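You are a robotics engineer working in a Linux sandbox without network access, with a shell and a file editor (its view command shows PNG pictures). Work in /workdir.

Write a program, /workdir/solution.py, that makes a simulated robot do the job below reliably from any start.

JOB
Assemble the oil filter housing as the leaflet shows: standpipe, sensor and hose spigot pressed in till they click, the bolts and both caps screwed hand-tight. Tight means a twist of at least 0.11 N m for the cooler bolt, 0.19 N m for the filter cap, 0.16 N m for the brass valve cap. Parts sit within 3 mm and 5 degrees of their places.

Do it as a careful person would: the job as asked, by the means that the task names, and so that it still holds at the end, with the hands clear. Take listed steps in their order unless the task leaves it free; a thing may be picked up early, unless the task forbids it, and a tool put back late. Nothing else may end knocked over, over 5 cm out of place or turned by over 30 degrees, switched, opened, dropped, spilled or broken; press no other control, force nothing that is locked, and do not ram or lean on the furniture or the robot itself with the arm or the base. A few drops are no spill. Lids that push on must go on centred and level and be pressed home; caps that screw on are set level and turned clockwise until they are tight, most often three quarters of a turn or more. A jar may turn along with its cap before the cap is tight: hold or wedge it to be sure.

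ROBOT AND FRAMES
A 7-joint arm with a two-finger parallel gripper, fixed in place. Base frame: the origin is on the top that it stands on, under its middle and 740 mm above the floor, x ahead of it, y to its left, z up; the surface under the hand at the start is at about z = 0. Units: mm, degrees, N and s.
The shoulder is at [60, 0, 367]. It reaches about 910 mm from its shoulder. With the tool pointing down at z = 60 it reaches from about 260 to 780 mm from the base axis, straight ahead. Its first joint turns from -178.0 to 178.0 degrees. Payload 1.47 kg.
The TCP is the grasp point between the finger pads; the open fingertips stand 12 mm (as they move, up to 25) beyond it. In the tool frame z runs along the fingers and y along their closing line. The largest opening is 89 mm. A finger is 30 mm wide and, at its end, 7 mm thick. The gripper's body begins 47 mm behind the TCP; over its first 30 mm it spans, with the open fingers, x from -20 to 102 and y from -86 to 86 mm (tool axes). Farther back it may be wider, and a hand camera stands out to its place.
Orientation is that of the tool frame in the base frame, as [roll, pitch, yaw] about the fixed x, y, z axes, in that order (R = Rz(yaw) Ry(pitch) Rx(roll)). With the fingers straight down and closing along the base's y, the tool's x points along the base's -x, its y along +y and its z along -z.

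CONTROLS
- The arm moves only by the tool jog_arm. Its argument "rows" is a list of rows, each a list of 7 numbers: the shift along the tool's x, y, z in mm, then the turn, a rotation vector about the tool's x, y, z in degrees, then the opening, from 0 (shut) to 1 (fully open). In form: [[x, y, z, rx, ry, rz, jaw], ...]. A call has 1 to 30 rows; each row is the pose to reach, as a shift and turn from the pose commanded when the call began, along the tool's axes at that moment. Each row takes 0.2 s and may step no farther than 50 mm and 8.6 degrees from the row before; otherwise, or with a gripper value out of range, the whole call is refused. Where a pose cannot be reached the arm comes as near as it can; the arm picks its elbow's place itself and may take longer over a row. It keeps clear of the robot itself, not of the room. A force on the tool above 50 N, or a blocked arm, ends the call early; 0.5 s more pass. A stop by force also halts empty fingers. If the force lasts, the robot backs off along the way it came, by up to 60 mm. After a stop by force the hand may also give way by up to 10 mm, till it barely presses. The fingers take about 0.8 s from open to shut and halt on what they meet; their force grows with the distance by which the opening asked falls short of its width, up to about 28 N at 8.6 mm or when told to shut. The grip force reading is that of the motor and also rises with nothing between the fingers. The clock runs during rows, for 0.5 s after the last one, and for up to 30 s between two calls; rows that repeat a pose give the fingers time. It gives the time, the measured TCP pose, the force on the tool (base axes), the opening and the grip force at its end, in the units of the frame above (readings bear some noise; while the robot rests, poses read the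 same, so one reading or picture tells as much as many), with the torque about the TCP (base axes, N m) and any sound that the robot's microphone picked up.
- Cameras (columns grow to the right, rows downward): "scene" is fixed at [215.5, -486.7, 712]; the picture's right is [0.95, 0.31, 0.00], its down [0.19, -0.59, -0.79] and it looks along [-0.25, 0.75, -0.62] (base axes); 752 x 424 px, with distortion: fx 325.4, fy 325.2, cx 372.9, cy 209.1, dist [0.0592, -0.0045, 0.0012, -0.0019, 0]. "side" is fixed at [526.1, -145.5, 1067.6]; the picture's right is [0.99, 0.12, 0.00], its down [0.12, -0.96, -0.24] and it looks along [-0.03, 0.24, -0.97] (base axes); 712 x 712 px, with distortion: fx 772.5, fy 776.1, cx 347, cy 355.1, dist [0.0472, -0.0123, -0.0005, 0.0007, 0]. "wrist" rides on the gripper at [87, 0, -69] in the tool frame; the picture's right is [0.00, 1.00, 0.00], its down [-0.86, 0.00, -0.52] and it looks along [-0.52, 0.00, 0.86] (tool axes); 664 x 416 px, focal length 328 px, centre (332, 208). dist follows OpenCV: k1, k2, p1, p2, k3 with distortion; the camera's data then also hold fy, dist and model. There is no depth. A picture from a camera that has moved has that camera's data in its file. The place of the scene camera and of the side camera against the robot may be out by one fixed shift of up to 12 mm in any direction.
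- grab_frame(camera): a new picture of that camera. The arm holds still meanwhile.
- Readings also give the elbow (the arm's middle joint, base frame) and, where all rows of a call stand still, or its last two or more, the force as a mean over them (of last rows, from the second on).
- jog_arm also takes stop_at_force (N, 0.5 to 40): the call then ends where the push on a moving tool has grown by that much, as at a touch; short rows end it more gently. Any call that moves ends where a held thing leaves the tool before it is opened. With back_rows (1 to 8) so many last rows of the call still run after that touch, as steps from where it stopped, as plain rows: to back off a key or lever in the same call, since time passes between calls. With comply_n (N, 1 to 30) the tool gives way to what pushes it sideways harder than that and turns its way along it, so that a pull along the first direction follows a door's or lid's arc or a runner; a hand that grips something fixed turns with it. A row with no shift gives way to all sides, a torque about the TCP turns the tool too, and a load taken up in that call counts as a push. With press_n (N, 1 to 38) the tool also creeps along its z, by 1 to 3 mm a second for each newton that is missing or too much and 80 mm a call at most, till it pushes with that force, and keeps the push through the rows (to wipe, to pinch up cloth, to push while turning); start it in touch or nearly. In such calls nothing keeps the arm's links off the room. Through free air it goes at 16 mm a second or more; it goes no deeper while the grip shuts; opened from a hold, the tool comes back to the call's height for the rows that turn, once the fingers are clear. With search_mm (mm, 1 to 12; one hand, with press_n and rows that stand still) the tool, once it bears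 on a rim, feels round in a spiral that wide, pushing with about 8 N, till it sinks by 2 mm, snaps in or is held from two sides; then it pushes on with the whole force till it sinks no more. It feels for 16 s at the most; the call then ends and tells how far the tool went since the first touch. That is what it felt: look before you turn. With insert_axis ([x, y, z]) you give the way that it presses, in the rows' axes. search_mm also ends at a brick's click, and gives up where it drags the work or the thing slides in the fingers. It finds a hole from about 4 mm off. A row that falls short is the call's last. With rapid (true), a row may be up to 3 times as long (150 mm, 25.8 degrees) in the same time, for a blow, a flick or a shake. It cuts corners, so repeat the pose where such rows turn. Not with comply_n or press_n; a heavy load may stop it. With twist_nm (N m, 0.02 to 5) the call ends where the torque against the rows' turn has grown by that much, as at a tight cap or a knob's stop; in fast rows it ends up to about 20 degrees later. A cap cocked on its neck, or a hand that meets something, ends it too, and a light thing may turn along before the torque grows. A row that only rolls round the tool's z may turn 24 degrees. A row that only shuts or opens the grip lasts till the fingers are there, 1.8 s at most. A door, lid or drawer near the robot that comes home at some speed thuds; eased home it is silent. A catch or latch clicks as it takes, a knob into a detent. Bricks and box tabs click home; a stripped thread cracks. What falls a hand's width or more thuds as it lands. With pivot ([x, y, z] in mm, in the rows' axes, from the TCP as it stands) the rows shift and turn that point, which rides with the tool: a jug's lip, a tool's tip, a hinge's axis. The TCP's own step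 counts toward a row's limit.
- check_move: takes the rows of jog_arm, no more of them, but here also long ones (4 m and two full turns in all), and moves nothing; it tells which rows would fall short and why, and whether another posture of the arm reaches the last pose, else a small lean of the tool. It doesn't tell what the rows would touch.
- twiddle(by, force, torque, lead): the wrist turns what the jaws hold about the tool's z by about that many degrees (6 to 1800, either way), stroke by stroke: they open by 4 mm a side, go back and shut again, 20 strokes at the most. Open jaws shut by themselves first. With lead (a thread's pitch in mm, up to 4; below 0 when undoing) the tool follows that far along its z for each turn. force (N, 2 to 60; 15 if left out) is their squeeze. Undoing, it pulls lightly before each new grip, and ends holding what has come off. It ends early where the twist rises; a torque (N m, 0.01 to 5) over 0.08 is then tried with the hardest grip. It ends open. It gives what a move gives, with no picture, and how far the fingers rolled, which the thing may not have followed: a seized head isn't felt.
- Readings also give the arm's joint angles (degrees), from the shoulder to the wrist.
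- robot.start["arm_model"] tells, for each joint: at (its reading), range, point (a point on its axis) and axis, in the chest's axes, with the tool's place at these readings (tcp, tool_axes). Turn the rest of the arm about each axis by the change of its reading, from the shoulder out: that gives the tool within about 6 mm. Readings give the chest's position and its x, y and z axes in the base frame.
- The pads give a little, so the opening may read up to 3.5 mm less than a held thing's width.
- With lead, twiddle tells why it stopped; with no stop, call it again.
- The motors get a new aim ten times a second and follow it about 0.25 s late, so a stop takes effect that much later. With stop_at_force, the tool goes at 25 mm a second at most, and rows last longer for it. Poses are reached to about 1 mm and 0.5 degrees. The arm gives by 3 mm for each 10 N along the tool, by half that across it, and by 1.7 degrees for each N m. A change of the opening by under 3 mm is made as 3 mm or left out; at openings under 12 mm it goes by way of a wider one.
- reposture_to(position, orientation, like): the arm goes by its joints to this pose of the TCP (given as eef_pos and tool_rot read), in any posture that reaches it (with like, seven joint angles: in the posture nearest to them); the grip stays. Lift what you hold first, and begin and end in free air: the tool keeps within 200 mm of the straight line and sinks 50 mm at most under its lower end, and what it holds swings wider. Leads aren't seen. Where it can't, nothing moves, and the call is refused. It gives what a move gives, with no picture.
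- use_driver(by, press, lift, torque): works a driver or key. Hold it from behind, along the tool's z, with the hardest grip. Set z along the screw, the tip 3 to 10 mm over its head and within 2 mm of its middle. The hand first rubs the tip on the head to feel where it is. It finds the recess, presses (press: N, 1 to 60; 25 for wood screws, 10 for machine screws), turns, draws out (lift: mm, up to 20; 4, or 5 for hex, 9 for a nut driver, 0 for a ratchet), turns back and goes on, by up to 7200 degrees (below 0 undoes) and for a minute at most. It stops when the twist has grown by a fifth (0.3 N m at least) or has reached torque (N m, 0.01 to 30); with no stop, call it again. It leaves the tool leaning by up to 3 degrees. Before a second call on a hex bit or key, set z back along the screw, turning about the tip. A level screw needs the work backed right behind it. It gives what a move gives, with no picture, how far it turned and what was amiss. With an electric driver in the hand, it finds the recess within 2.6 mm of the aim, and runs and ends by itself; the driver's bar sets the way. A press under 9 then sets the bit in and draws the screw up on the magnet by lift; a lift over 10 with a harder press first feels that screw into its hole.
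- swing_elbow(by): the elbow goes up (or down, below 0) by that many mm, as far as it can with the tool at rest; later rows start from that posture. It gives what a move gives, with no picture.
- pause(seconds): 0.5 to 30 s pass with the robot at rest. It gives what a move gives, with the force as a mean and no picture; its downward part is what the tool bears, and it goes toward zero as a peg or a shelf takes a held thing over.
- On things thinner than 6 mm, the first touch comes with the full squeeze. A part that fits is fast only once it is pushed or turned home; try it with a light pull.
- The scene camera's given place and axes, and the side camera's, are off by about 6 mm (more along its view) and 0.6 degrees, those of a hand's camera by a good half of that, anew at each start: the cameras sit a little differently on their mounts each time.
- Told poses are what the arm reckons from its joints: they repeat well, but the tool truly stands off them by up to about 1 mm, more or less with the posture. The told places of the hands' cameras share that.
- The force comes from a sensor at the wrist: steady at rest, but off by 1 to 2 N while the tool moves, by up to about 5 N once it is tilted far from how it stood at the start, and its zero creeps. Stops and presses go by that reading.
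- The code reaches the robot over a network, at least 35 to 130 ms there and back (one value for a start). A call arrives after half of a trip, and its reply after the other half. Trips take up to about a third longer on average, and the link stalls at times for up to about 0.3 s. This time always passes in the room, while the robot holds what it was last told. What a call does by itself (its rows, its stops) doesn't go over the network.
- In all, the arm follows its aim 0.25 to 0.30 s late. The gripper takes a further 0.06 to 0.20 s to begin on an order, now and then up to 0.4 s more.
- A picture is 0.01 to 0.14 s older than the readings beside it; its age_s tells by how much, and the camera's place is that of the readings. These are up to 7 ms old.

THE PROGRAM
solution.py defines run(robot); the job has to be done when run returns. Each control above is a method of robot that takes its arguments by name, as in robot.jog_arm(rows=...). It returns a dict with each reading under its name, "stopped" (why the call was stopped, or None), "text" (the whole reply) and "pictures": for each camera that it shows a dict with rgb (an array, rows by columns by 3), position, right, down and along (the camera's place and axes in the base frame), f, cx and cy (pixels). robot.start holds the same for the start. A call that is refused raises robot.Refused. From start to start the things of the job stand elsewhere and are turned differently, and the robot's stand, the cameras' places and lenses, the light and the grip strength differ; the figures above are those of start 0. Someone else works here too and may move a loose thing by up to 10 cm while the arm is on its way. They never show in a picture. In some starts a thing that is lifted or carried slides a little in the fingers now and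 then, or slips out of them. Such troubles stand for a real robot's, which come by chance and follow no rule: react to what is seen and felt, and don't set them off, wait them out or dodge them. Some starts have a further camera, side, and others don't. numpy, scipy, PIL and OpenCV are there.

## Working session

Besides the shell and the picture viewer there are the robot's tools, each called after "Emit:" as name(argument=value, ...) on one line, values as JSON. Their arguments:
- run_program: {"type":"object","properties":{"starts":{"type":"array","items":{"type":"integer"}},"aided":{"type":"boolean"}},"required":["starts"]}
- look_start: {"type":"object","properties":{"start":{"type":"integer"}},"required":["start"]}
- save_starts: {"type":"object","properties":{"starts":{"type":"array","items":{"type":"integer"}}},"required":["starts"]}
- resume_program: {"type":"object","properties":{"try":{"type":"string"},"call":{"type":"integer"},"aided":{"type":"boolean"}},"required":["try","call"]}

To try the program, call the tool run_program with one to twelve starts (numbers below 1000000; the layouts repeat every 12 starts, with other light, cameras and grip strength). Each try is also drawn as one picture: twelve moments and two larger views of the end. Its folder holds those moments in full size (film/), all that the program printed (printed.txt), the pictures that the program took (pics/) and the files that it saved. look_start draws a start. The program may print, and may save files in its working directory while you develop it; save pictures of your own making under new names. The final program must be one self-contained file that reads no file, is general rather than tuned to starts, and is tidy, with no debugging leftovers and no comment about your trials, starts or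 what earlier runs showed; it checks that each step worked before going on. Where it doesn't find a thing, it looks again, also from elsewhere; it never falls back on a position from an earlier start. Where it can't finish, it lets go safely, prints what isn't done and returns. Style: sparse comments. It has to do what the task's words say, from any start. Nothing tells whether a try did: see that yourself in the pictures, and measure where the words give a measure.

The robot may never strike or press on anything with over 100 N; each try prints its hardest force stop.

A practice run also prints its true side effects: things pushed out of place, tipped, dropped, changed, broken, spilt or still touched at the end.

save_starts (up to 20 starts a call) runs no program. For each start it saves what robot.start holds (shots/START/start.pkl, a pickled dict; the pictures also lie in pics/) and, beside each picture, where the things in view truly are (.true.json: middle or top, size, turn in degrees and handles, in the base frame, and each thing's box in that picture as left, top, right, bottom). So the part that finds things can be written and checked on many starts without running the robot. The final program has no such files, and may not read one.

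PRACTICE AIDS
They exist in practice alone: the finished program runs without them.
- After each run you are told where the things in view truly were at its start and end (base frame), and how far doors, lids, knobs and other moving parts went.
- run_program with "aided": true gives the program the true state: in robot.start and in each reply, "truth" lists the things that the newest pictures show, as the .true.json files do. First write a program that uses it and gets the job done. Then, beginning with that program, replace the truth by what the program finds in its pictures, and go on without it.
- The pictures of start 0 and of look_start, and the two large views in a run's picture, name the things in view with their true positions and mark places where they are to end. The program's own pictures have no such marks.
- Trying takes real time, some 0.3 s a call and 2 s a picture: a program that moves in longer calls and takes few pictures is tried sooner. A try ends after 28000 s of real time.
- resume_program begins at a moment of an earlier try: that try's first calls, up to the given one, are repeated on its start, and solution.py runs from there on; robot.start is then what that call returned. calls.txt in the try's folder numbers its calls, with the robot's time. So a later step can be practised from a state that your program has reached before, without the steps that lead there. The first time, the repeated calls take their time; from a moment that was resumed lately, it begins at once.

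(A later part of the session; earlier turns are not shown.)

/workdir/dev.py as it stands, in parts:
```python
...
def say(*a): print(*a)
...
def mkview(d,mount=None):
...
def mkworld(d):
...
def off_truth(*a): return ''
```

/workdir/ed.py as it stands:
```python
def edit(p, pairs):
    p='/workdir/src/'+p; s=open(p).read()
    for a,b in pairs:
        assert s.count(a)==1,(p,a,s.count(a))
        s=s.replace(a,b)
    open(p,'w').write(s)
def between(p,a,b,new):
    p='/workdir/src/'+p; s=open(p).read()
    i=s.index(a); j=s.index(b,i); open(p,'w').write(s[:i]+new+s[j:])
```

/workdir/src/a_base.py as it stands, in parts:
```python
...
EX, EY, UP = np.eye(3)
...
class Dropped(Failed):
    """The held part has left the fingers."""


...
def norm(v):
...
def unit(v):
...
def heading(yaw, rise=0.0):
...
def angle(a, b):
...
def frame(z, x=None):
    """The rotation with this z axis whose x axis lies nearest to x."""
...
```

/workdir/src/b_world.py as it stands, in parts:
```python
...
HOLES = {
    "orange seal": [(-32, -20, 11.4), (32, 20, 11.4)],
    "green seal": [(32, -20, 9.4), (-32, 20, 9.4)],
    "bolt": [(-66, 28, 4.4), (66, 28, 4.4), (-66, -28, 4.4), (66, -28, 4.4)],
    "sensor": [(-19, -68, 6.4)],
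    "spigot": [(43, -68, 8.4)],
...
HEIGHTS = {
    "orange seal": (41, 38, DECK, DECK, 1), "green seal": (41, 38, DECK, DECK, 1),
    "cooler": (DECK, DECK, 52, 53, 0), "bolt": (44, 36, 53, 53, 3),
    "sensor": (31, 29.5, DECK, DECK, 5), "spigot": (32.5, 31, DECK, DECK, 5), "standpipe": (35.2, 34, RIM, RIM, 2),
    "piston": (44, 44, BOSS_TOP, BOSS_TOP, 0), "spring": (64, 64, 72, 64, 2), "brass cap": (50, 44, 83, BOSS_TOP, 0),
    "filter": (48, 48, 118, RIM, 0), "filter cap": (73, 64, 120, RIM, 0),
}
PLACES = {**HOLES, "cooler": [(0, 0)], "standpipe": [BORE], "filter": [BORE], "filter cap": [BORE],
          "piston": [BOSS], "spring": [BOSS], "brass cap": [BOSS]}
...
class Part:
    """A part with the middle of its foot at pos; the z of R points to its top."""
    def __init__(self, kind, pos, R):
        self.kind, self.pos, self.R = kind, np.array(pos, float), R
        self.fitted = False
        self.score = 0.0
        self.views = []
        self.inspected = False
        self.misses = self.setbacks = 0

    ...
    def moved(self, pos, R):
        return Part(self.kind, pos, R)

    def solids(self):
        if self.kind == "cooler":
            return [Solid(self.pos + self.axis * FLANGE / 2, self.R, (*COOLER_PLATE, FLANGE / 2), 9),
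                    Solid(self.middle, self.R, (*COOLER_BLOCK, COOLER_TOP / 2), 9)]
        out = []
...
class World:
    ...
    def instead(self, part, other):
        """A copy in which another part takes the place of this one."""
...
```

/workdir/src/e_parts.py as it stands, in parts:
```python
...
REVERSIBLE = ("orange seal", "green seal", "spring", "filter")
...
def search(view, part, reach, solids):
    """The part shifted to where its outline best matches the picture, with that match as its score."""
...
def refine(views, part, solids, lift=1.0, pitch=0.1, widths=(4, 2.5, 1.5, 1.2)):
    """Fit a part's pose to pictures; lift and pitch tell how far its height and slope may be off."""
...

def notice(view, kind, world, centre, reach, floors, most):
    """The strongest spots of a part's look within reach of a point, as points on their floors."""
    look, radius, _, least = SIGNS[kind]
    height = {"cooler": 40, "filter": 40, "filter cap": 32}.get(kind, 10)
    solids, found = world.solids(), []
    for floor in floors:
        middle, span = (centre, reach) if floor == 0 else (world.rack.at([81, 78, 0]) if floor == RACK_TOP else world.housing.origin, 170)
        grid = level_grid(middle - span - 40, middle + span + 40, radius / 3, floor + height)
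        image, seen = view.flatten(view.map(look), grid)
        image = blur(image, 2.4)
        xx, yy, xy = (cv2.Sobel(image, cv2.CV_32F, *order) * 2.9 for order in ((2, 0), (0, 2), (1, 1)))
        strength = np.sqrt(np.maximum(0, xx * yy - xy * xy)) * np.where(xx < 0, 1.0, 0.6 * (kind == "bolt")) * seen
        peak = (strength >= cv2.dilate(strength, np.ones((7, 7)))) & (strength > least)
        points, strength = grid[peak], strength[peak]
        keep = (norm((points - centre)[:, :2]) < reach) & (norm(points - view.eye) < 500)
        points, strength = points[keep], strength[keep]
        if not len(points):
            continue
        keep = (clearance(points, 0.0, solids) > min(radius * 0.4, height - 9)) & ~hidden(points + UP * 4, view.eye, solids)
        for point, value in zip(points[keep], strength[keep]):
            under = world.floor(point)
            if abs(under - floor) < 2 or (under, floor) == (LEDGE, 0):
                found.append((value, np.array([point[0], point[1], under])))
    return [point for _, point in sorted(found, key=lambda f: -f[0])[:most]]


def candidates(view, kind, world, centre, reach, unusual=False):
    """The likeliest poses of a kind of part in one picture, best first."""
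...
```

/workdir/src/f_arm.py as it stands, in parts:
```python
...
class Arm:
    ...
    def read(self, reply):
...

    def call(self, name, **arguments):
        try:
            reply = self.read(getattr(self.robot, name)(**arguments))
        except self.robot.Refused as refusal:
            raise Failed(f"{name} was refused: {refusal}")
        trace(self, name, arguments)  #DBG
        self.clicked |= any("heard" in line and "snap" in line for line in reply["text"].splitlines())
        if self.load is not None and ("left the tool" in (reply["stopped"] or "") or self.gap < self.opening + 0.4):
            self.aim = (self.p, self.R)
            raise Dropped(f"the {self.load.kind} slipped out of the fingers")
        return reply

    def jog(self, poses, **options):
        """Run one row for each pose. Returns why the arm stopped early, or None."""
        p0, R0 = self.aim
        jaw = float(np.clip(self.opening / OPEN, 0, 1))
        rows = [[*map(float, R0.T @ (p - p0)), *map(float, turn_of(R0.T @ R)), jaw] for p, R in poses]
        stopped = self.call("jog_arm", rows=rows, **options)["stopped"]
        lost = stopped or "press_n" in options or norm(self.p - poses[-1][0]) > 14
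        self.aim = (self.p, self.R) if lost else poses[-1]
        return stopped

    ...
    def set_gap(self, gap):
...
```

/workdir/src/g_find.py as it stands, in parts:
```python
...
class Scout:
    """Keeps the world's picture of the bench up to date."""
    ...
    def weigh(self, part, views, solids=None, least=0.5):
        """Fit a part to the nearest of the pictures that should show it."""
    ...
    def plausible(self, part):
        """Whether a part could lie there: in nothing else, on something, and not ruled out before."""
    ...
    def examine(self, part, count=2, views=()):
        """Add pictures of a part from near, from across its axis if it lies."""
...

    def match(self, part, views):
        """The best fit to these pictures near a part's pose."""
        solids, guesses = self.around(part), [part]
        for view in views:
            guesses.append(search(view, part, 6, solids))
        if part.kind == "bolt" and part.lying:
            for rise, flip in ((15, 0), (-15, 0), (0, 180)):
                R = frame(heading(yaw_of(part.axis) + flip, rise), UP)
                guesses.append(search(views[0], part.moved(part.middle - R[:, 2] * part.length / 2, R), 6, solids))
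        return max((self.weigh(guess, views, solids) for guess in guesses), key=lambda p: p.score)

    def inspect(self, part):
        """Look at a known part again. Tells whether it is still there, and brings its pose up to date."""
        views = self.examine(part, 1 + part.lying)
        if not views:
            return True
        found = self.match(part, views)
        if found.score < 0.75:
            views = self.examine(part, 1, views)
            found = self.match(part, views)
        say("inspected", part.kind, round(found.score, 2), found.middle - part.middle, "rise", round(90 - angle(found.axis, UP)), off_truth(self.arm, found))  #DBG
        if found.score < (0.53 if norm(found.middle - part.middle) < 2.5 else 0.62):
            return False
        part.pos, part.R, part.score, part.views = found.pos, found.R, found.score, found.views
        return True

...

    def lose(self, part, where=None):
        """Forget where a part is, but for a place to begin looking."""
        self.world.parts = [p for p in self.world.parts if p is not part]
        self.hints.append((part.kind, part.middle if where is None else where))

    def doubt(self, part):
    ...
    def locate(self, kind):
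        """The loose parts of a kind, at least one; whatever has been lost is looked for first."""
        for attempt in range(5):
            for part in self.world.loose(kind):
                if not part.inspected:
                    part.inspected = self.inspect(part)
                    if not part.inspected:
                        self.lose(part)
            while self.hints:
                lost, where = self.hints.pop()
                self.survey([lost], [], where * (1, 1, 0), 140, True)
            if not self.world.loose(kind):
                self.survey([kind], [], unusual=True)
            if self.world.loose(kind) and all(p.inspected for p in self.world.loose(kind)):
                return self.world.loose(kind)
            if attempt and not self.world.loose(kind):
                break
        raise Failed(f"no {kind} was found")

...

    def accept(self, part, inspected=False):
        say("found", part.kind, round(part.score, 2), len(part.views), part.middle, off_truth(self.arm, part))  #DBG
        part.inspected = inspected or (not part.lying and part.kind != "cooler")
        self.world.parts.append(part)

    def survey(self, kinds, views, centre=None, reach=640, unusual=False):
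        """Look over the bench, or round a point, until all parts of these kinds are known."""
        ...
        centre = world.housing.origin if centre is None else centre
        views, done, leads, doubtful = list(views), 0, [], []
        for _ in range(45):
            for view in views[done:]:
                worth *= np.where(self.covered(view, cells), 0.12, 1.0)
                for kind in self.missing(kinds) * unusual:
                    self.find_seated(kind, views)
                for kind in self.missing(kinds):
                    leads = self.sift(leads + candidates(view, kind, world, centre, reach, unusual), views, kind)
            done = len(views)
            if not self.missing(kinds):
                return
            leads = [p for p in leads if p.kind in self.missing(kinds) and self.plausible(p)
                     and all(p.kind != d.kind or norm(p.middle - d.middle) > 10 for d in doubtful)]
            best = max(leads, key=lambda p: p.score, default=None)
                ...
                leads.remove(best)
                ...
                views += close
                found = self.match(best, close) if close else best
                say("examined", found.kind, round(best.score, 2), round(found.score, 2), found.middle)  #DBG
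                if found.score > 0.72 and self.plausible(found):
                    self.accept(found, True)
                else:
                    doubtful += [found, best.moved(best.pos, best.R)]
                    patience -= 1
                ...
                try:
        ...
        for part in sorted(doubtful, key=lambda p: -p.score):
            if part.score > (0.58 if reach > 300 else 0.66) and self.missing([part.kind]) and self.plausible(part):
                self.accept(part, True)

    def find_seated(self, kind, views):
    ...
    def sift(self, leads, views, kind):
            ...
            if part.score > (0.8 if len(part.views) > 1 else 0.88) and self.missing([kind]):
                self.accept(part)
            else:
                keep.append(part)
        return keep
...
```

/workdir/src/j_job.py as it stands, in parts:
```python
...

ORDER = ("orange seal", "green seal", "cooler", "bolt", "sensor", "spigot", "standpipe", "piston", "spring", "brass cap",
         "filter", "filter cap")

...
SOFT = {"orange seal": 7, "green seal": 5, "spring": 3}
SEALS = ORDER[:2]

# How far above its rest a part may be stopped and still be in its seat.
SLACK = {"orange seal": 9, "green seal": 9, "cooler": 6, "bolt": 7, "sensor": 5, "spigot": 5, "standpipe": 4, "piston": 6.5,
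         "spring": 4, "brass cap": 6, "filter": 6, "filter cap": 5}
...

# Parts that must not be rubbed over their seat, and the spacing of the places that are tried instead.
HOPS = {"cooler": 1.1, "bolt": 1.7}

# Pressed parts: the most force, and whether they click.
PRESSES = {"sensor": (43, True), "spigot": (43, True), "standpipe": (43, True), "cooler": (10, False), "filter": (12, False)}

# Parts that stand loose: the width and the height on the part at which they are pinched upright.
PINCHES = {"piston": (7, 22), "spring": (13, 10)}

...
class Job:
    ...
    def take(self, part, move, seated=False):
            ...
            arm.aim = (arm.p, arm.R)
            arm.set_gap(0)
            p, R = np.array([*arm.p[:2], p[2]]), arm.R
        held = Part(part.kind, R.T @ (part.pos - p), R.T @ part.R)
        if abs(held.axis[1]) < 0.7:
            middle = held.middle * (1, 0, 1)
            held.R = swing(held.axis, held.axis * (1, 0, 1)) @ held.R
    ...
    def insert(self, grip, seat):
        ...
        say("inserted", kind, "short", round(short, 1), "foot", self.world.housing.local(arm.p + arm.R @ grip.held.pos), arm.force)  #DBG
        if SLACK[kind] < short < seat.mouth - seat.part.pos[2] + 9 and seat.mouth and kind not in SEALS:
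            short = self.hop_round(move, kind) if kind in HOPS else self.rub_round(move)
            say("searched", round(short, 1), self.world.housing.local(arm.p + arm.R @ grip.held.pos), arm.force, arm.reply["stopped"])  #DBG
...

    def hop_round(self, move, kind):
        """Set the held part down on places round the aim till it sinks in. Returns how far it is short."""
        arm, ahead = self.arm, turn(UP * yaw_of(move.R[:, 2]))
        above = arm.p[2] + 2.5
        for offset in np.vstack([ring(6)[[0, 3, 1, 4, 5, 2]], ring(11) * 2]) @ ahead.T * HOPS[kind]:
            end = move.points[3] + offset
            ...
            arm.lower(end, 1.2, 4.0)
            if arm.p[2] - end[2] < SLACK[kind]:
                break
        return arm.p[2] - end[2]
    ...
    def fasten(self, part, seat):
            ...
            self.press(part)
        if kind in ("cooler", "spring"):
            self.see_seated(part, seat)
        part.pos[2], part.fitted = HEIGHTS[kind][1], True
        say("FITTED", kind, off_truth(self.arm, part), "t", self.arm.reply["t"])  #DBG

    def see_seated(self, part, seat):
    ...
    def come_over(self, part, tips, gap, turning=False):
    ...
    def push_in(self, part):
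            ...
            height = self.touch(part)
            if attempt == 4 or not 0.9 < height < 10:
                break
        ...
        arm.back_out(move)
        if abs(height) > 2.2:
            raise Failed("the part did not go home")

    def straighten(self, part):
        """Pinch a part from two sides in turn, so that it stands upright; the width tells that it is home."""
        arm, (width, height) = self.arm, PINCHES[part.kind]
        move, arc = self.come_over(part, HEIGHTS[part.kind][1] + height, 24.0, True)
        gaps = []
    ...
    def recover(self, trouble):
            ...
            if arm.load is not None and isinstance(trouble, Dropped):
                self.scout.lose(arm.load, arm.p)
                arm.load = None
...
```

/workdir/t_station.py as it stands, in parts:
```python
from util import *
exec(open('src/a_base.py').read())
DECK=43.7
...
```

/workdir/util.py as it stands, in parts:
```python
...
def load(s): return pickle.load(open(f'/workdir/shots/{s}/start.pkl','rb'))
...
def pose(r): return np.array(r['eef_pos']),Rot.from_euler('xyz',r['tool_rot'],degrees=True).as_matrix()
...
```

```bash
cd /workdir && export OMP_NUM_THREADS=1 && python3 - <<'EOF'
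from ed import *
edit('a_base.py',[('''    """The held part has left the fingers."""
''','''    """The held part has left the fingers, somewhere on the way from one point to another."""

    def __init__(self, kind, start, end):
        super().__init__(f"the {kind} slipped out of the fingers")
        self.where, self.spread = (start + end) / 2, norm(end - start) / 2
''')])
edit('f_arm.py',[('''    def call(self, name, **arguments):
        try:
''','''    def call(self, name, **arguments):
        before = self.p
        try:
'''),
('''        except self.robot.Refused as refusal:
''','''        except self.robot.Refused as refusal:
            say("REFUSED", name, "from", self.q, "to", np.array(arguments.get("like", 0)), "p", self.p, np.array(arguments.get("position", 0)), self.load and self.load.kind)  #DBG
'''),
('''raise Dropped(f"the {self.load.kind} slipped out of the fingers")''','''raise Dropped(self.load.kind, before, self.p)'''),
('''norm(self.p - poses[-1][0]) > 14
''','''norm(self.p - poses[-1][0]) > 14 + norm(self.force)
''')])
edit('b_world.py',[('''        self.inspected = False
''','''        self.inspected = self.stray = False
'''),
('''        return Part(self.kind, pos, R)

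''','''        return Part(self.kind, pos, R)

    def posed(self, middle, R):
        return Part(self.kind, middle - R[:, 2] * self.length / 2, R)

''')])
edit('e_parts.py',[('''def notice(view''','''def tumbled(views, part, solids):
    """The best fit to pictures from several sides, whichever way the part is turned."""
    tried = []
    for rise, yaw in itertools.product(range(0 if part.kind in REVERSIBLE else -66, 67, 22), range(0, 360, 30)):
        guess = part.posed(part.middle, frame(heading(yaw, rise), UP))
        found = [search(view, guess, 8, solids) for view in views]
        across = np.array([np.eye(3) - np.outer(*[unit(p.middle - v.eye)] * 2) for p, v in zip(found, views)])
        shift = np.linalg.solve(across.sum(0) + 0.01 * np.eye(3), sum(a @ (p.middle - part.middle) for a, p in zip(across, found)))
        tried.append((sum(p.score for p in found), guess.moved(guess.pos + shift, guess.R)))
    best = [refine(views, guess, solids, 3, 15) for _, guess in sorted(tried, key=lambda t: -t[0])[:5]]
    return max(best, key=lambda p: p.score)


def notice(view''')])
edit('g_find.py',[('''    def match(self, part, views):
        """The best fit to these pictures near a part's pose."""''','''    def match(self, part, views, stray=False):
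        """The best fit to these pictures near a part's pose; a stray part may be turned any way."""'''),
('''search(views[0], part.moved(part.middle - R[:, 2] * part.length / 2, R), 6, solids))
        return max((self.weigh(guess, views, solids) for guess in guesses), key=lambda p: p.score)
''','''search(views[0], part.posed(part.middle, R), 6, solids))
        found = max((self.weigh(guess, views, solids) for guess in guesses), key=lambda p: p.score)
        if stray and part.kind != "cooler" and len(views) > 1:
            other = tumbled(views, part, solids)
            say("tumbled", round(found.score, 2), round(other.score, 2), round(angle(other.axis, found.axis)), "tilt", round(angle(other.axis, UP)), off_truth(self.arm, other))  #DBG
            if other.score > found.score + 0.05:
                found, other.views = other, views
        return found
'''),
('''        views = self.examine(part, 1 + part.lying)
        if not views:
            return True
        found = self.match(part, views)
        if found.score < 0.75:
            views = self.examine(part, 1, views)
            found = self.match(part, views)
''','''        views = self.examine(part, 3 if part.stray else 1 + part.lying)
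        if not views:
            return True
        found = self.match(part, views, part.stray)
        if found.score < 0.75:
            views = self.examine(part, 1, views)
            found = self.match(part, views, part.stray)
'''),
('''    def lose(self, part, where=None):
        """Forget where a part is, but for a place to begin looking."""
        self.world.parts = [p for p in self.world.parts if p is not part]
        self.hints.append((part.kind, part.middle if where is None else where))
''','''    def lose(self, part, where=None, spread=0.0):
        """Forget where a part is, but for a place to begin looking."""
        self.world.parts = [p for p in self.world.parts if p is not part]
        self.hints.append((part.kind, part.middle if where is None else where, spread))
'''),
('''                lost, where = self.hints.pop()
                self.survey([lost], [], where * (1, 1, 0), 140, True)
''','''                lost, where, spread = self.hints.pop()
                self.survey([lost], [], where * (1, 1, 0), 140 + min(spread, 150), True)
'''),
('''    def accept(self, part, inspected=False):
''','''    def accept(self, part, inspected=False, stray=False):
'''),
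('''        part.inspected = inspected or (not part.lying and part.kind != "cooler")
''','''        part.inspected = not stray and (inspected or (not part.lying and part.kind != "cooler"))
        part.stray = stray
'''),
('''candidates(view, kind, world, centre, reach, unusual), views, kind)''','''candidates(view, kind, world, centre, reach, unusual), views, kind, unusual)'''),
('''                found = self.match(best, close) if close else best
''','''                found = self.match(best, close, unusual) if close else best
'''),
('''                if found.score > 0.72 and self.plausible(found):
                    self.accept(found, True)
''','''                if found.score > 0.72 and self.plausible(found):
                    self.accept(found, True, unusual)
'''),
('''self.plausible(part):
                self.accept(part, True)
''','''self.plausible(part):
                self.accept(part, True, unusual)
'''),
('''                    self.accept(found, True)

    def sift(self, leads, views, kind):''','''                    self.accept(found, True, kind in SEALS)

    def sift(self, leads, views, kind, unusual):'''),
('''                self.accept(part)
            else:
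                keep.append(part)''','''                self.accept(part, False, unusual)
            else:
                keep.append(part)'''),
])
edit('j_job.py',[('''SEALS = ORDER[:2]
''',''),
('''"cooler": 6, "bolt": 7''','''"cooler": 9.5, "bolt": 7'''),
('''
# Parts that must not be rubbed over their seat, and the spacing of the places that are tried instead.
HOPS = {"cooler": 1.1, "bolt": 1.7}
''',''),
('''# Parts that stand loose: the width and the height on the part at which they are pinched upright.
PINCHES = {"piston": (7, 22), "spring": (13, 10)}''','''# The width and the height at which the piston is pinched upright: by its stub, and again under the spring.
PINCHES = {"piston": (7, 66), "spring": (14, 55)}'''),
('''self.hop_round(move, kind) if kind in HOPS else''','''self.hop_round(move) if kind == "bolt" else'''),
('''< seat.mouth - seat.part.pos[2] + 9 and seat.mouth and kind not in SEALS:''','''< seat.mouth - seat.part.pos[2] + 9 and seat.mouth and kind not in (*SEALS, "cooler"):'''),
('''    def hop_round(self, move, kind):
        """Set the held part down on places''','''    def hop_round(self, move):
        """Set the held bolt down on places'''),
('''ahead.T * HOPS[kind]:''','''ahead.T * 1.7:'''),
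('''< SLACK[kind]:
                break''','''< SLACK["bolt"]:
                break'''),
('''        if kind in ("cooler", "spring"):
            self.see_seated(part, seat)
        part.pos[2], part.fitted = HEIGHTS[kind][1], True
''','''        part.pos[2], part.stray = HEIGHTS[kind][1], False
        if kind in (*SEALS, "cooler", "spring"):
            self.see_seated(part, seat)
        part.fitted = True
'''),
('''        arm.set_gap(0)
        if arm.p[2] < top[2] + 13 or''','''        arm.set_gap(0)
        if arm.gap > 3:
            arm.set_gap(arm.gap + 14)
            return np.inf
        if arm.p[2] < top[2] + 13 or'''),
('''not 0.9 < height < 10:''','''not 0.9 < height < 7:'''),
('''        if abs(height) > 2.2:
            raise''','''        if abs(height) > 2.2:
            part.stray = True
            raise'''),
('''        """Pinch a part from two sides in turn, so that it stands upright; the width tells that it is home."""''','''        """Pinch the piston from two sides in turn, so that it stands upright; the width tells that it is home."""'''),
('''self.come_over(part, HEIGHTS[part.kind][1] + height, 24.0, True)''','''self.come_over(part, height, 24.0, True)'''),
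('''self.scout.lose(arm.load, arm.p)''','''self.scout.lose(arm.load, trouble.where, trouble.spread)'''),
])
edit('b_world.py',[('''PLACES = {**HOLES''','''SEALS = ("orange seal", "green seal")
PLACES = {**HOLES''')])
edit('j_job.py',[('''ORDER = ("orange seal", "green seal", "cooler", "bolt", "sensor", "spigot", "standpipe", "piston", "spring", "brass cap",
         "filter", "filter cap")''','''ORDER = (*SEALS, "cooler", "bolt", "sensor", "spigot", "standpipe", "piston", "spring", "brass cap", "filter", "filter cap")''')])
EOF
python3 build.py && cat >> dev.py <<'EOF'
def some_views(r,lo,hi):
    out=[]
    with open(r+'/views.pkl','rb') as f:
        while True:
            try: d=pickle.load(f)
            except EOFError: break
            if d['call']>hi: break
            if d['call']>=lo: d['picture']['rgb']=cv2.imdecode(d['picture']['rgb'],1); out.append(d)
    return out
EOF
cat > t_tmp.py <<'EOF'
exec(open('/workdir/dev.py').read())
def test(run,calls,kind,middle,R=np.eye(3)):
    D=[d for d in some_views(run,min(calls),max(calls)) if d['call'] in calls]
    w=mkworld(D[0]); w.parts=[p for p in w.parts if norm(p.middle-middle)>12]
    V=[mkview(d) for d in D]; sc=Scout.__new__(Scout); sc.world=w; sc.arm=None
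    p=Part(kind,(0,0,0),R).posed(np.array(middle),R); t=time.time()
    f=sc.match(p,V,True)
    T=min((t for t in D[-1]['truth']),key=lambda t:norm(np.array(t['centre'])-middle))
    print(kind,round(f.score,2),f.middle,round(angle(f.axis,UP)),'truth',T['centre'],T['tilt'],round(time.time()-t,1))
test('runs/029_start68',[152,157,205],'orange seal',[86.5,391.5,50.7])
test('runs/029_start68',[152,205],'orange seal',[86.5,391.5,50.7])
test('runs/029_start68',[232,242,246],'orange seal',[57,419,48])
test('runs/029_start68',[141,152,157],'orange seal',[264,472,33])
EOF
python3 t_tmp.py
```

```text
2690 lines
tumbled 0.66 0.89 55 tilt 55 
orange seal 0.89 [ 86.17 392.17  51.81] 55 truth [86.0, 392.0, 51.0] 57 0.7
tumbled 0.76 0.92 58 tilt 58 
orange seal 0.92 [ 86.12 392.42  51.64] 58 truth [86.0, 392.0, 51.0] 57 0.4
tumbled 0.75 0.92 63 tilt 63 
orange seal 0.92 [ 59.47 420.62  50.53] 63 truth [60.0, 420.0, 51.0] 63 0.7
tumbled 0.87 0.86 3 tilt 3 
orange seal 0.87 [264.86 473.29  33.  ] 0 truth [264.0, 472.0, 33.0] 0 0.7
```

```bash
cd /workdir && ls && wc -l src/*.py
```

```text
## Session 6
Bolt grips need a fine grid (0.5). Full run costs ~120 s CPU.
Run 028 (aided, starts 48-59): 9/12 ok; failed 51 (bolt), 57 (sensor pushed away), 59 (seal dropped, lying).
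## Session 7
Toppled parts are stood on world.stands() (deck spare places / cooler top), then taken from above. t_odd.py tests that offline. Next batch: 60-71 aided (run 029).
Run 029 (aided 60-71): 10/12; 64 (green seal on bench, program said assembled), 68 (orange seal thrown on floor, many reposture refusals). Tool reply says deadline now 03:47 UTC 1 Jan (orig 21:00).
build.py
carve.py
dev.py
ed.py
head.py
kin0.py
meas.py
mon.sh
pics
runs
shots
show.py
solution.py
src
src_bak1
src_bak2
src_bak3
start0
t_bolts.py
t_det.py
t_end.py
t_feat.py
t_fetch.py
t_ik.py
t_ins.py
t_map.py
t_odd.py
t_plan.py
t_prof.py
t_seq.py
t_short.py
t_station.py
t_tmp.py
t_why.py
t_worlds.py
tr.py
util.py
v
x_e1.py
x_e2.py
x_find.py
x_lab.py
x_noise.py
x_survey.py
x_try.py
   162 src/a_base.py
   287 src/b_world.py
   319 src/c_motion.py
   301 src/d_vision.py
   263 src/e_parts.py
   187 src/f_arm.py
   310 src/g_find.py
   369 src/h_plan.py
   438 src/j_job.py
    54 src/y_debug.py
  2690 total
```

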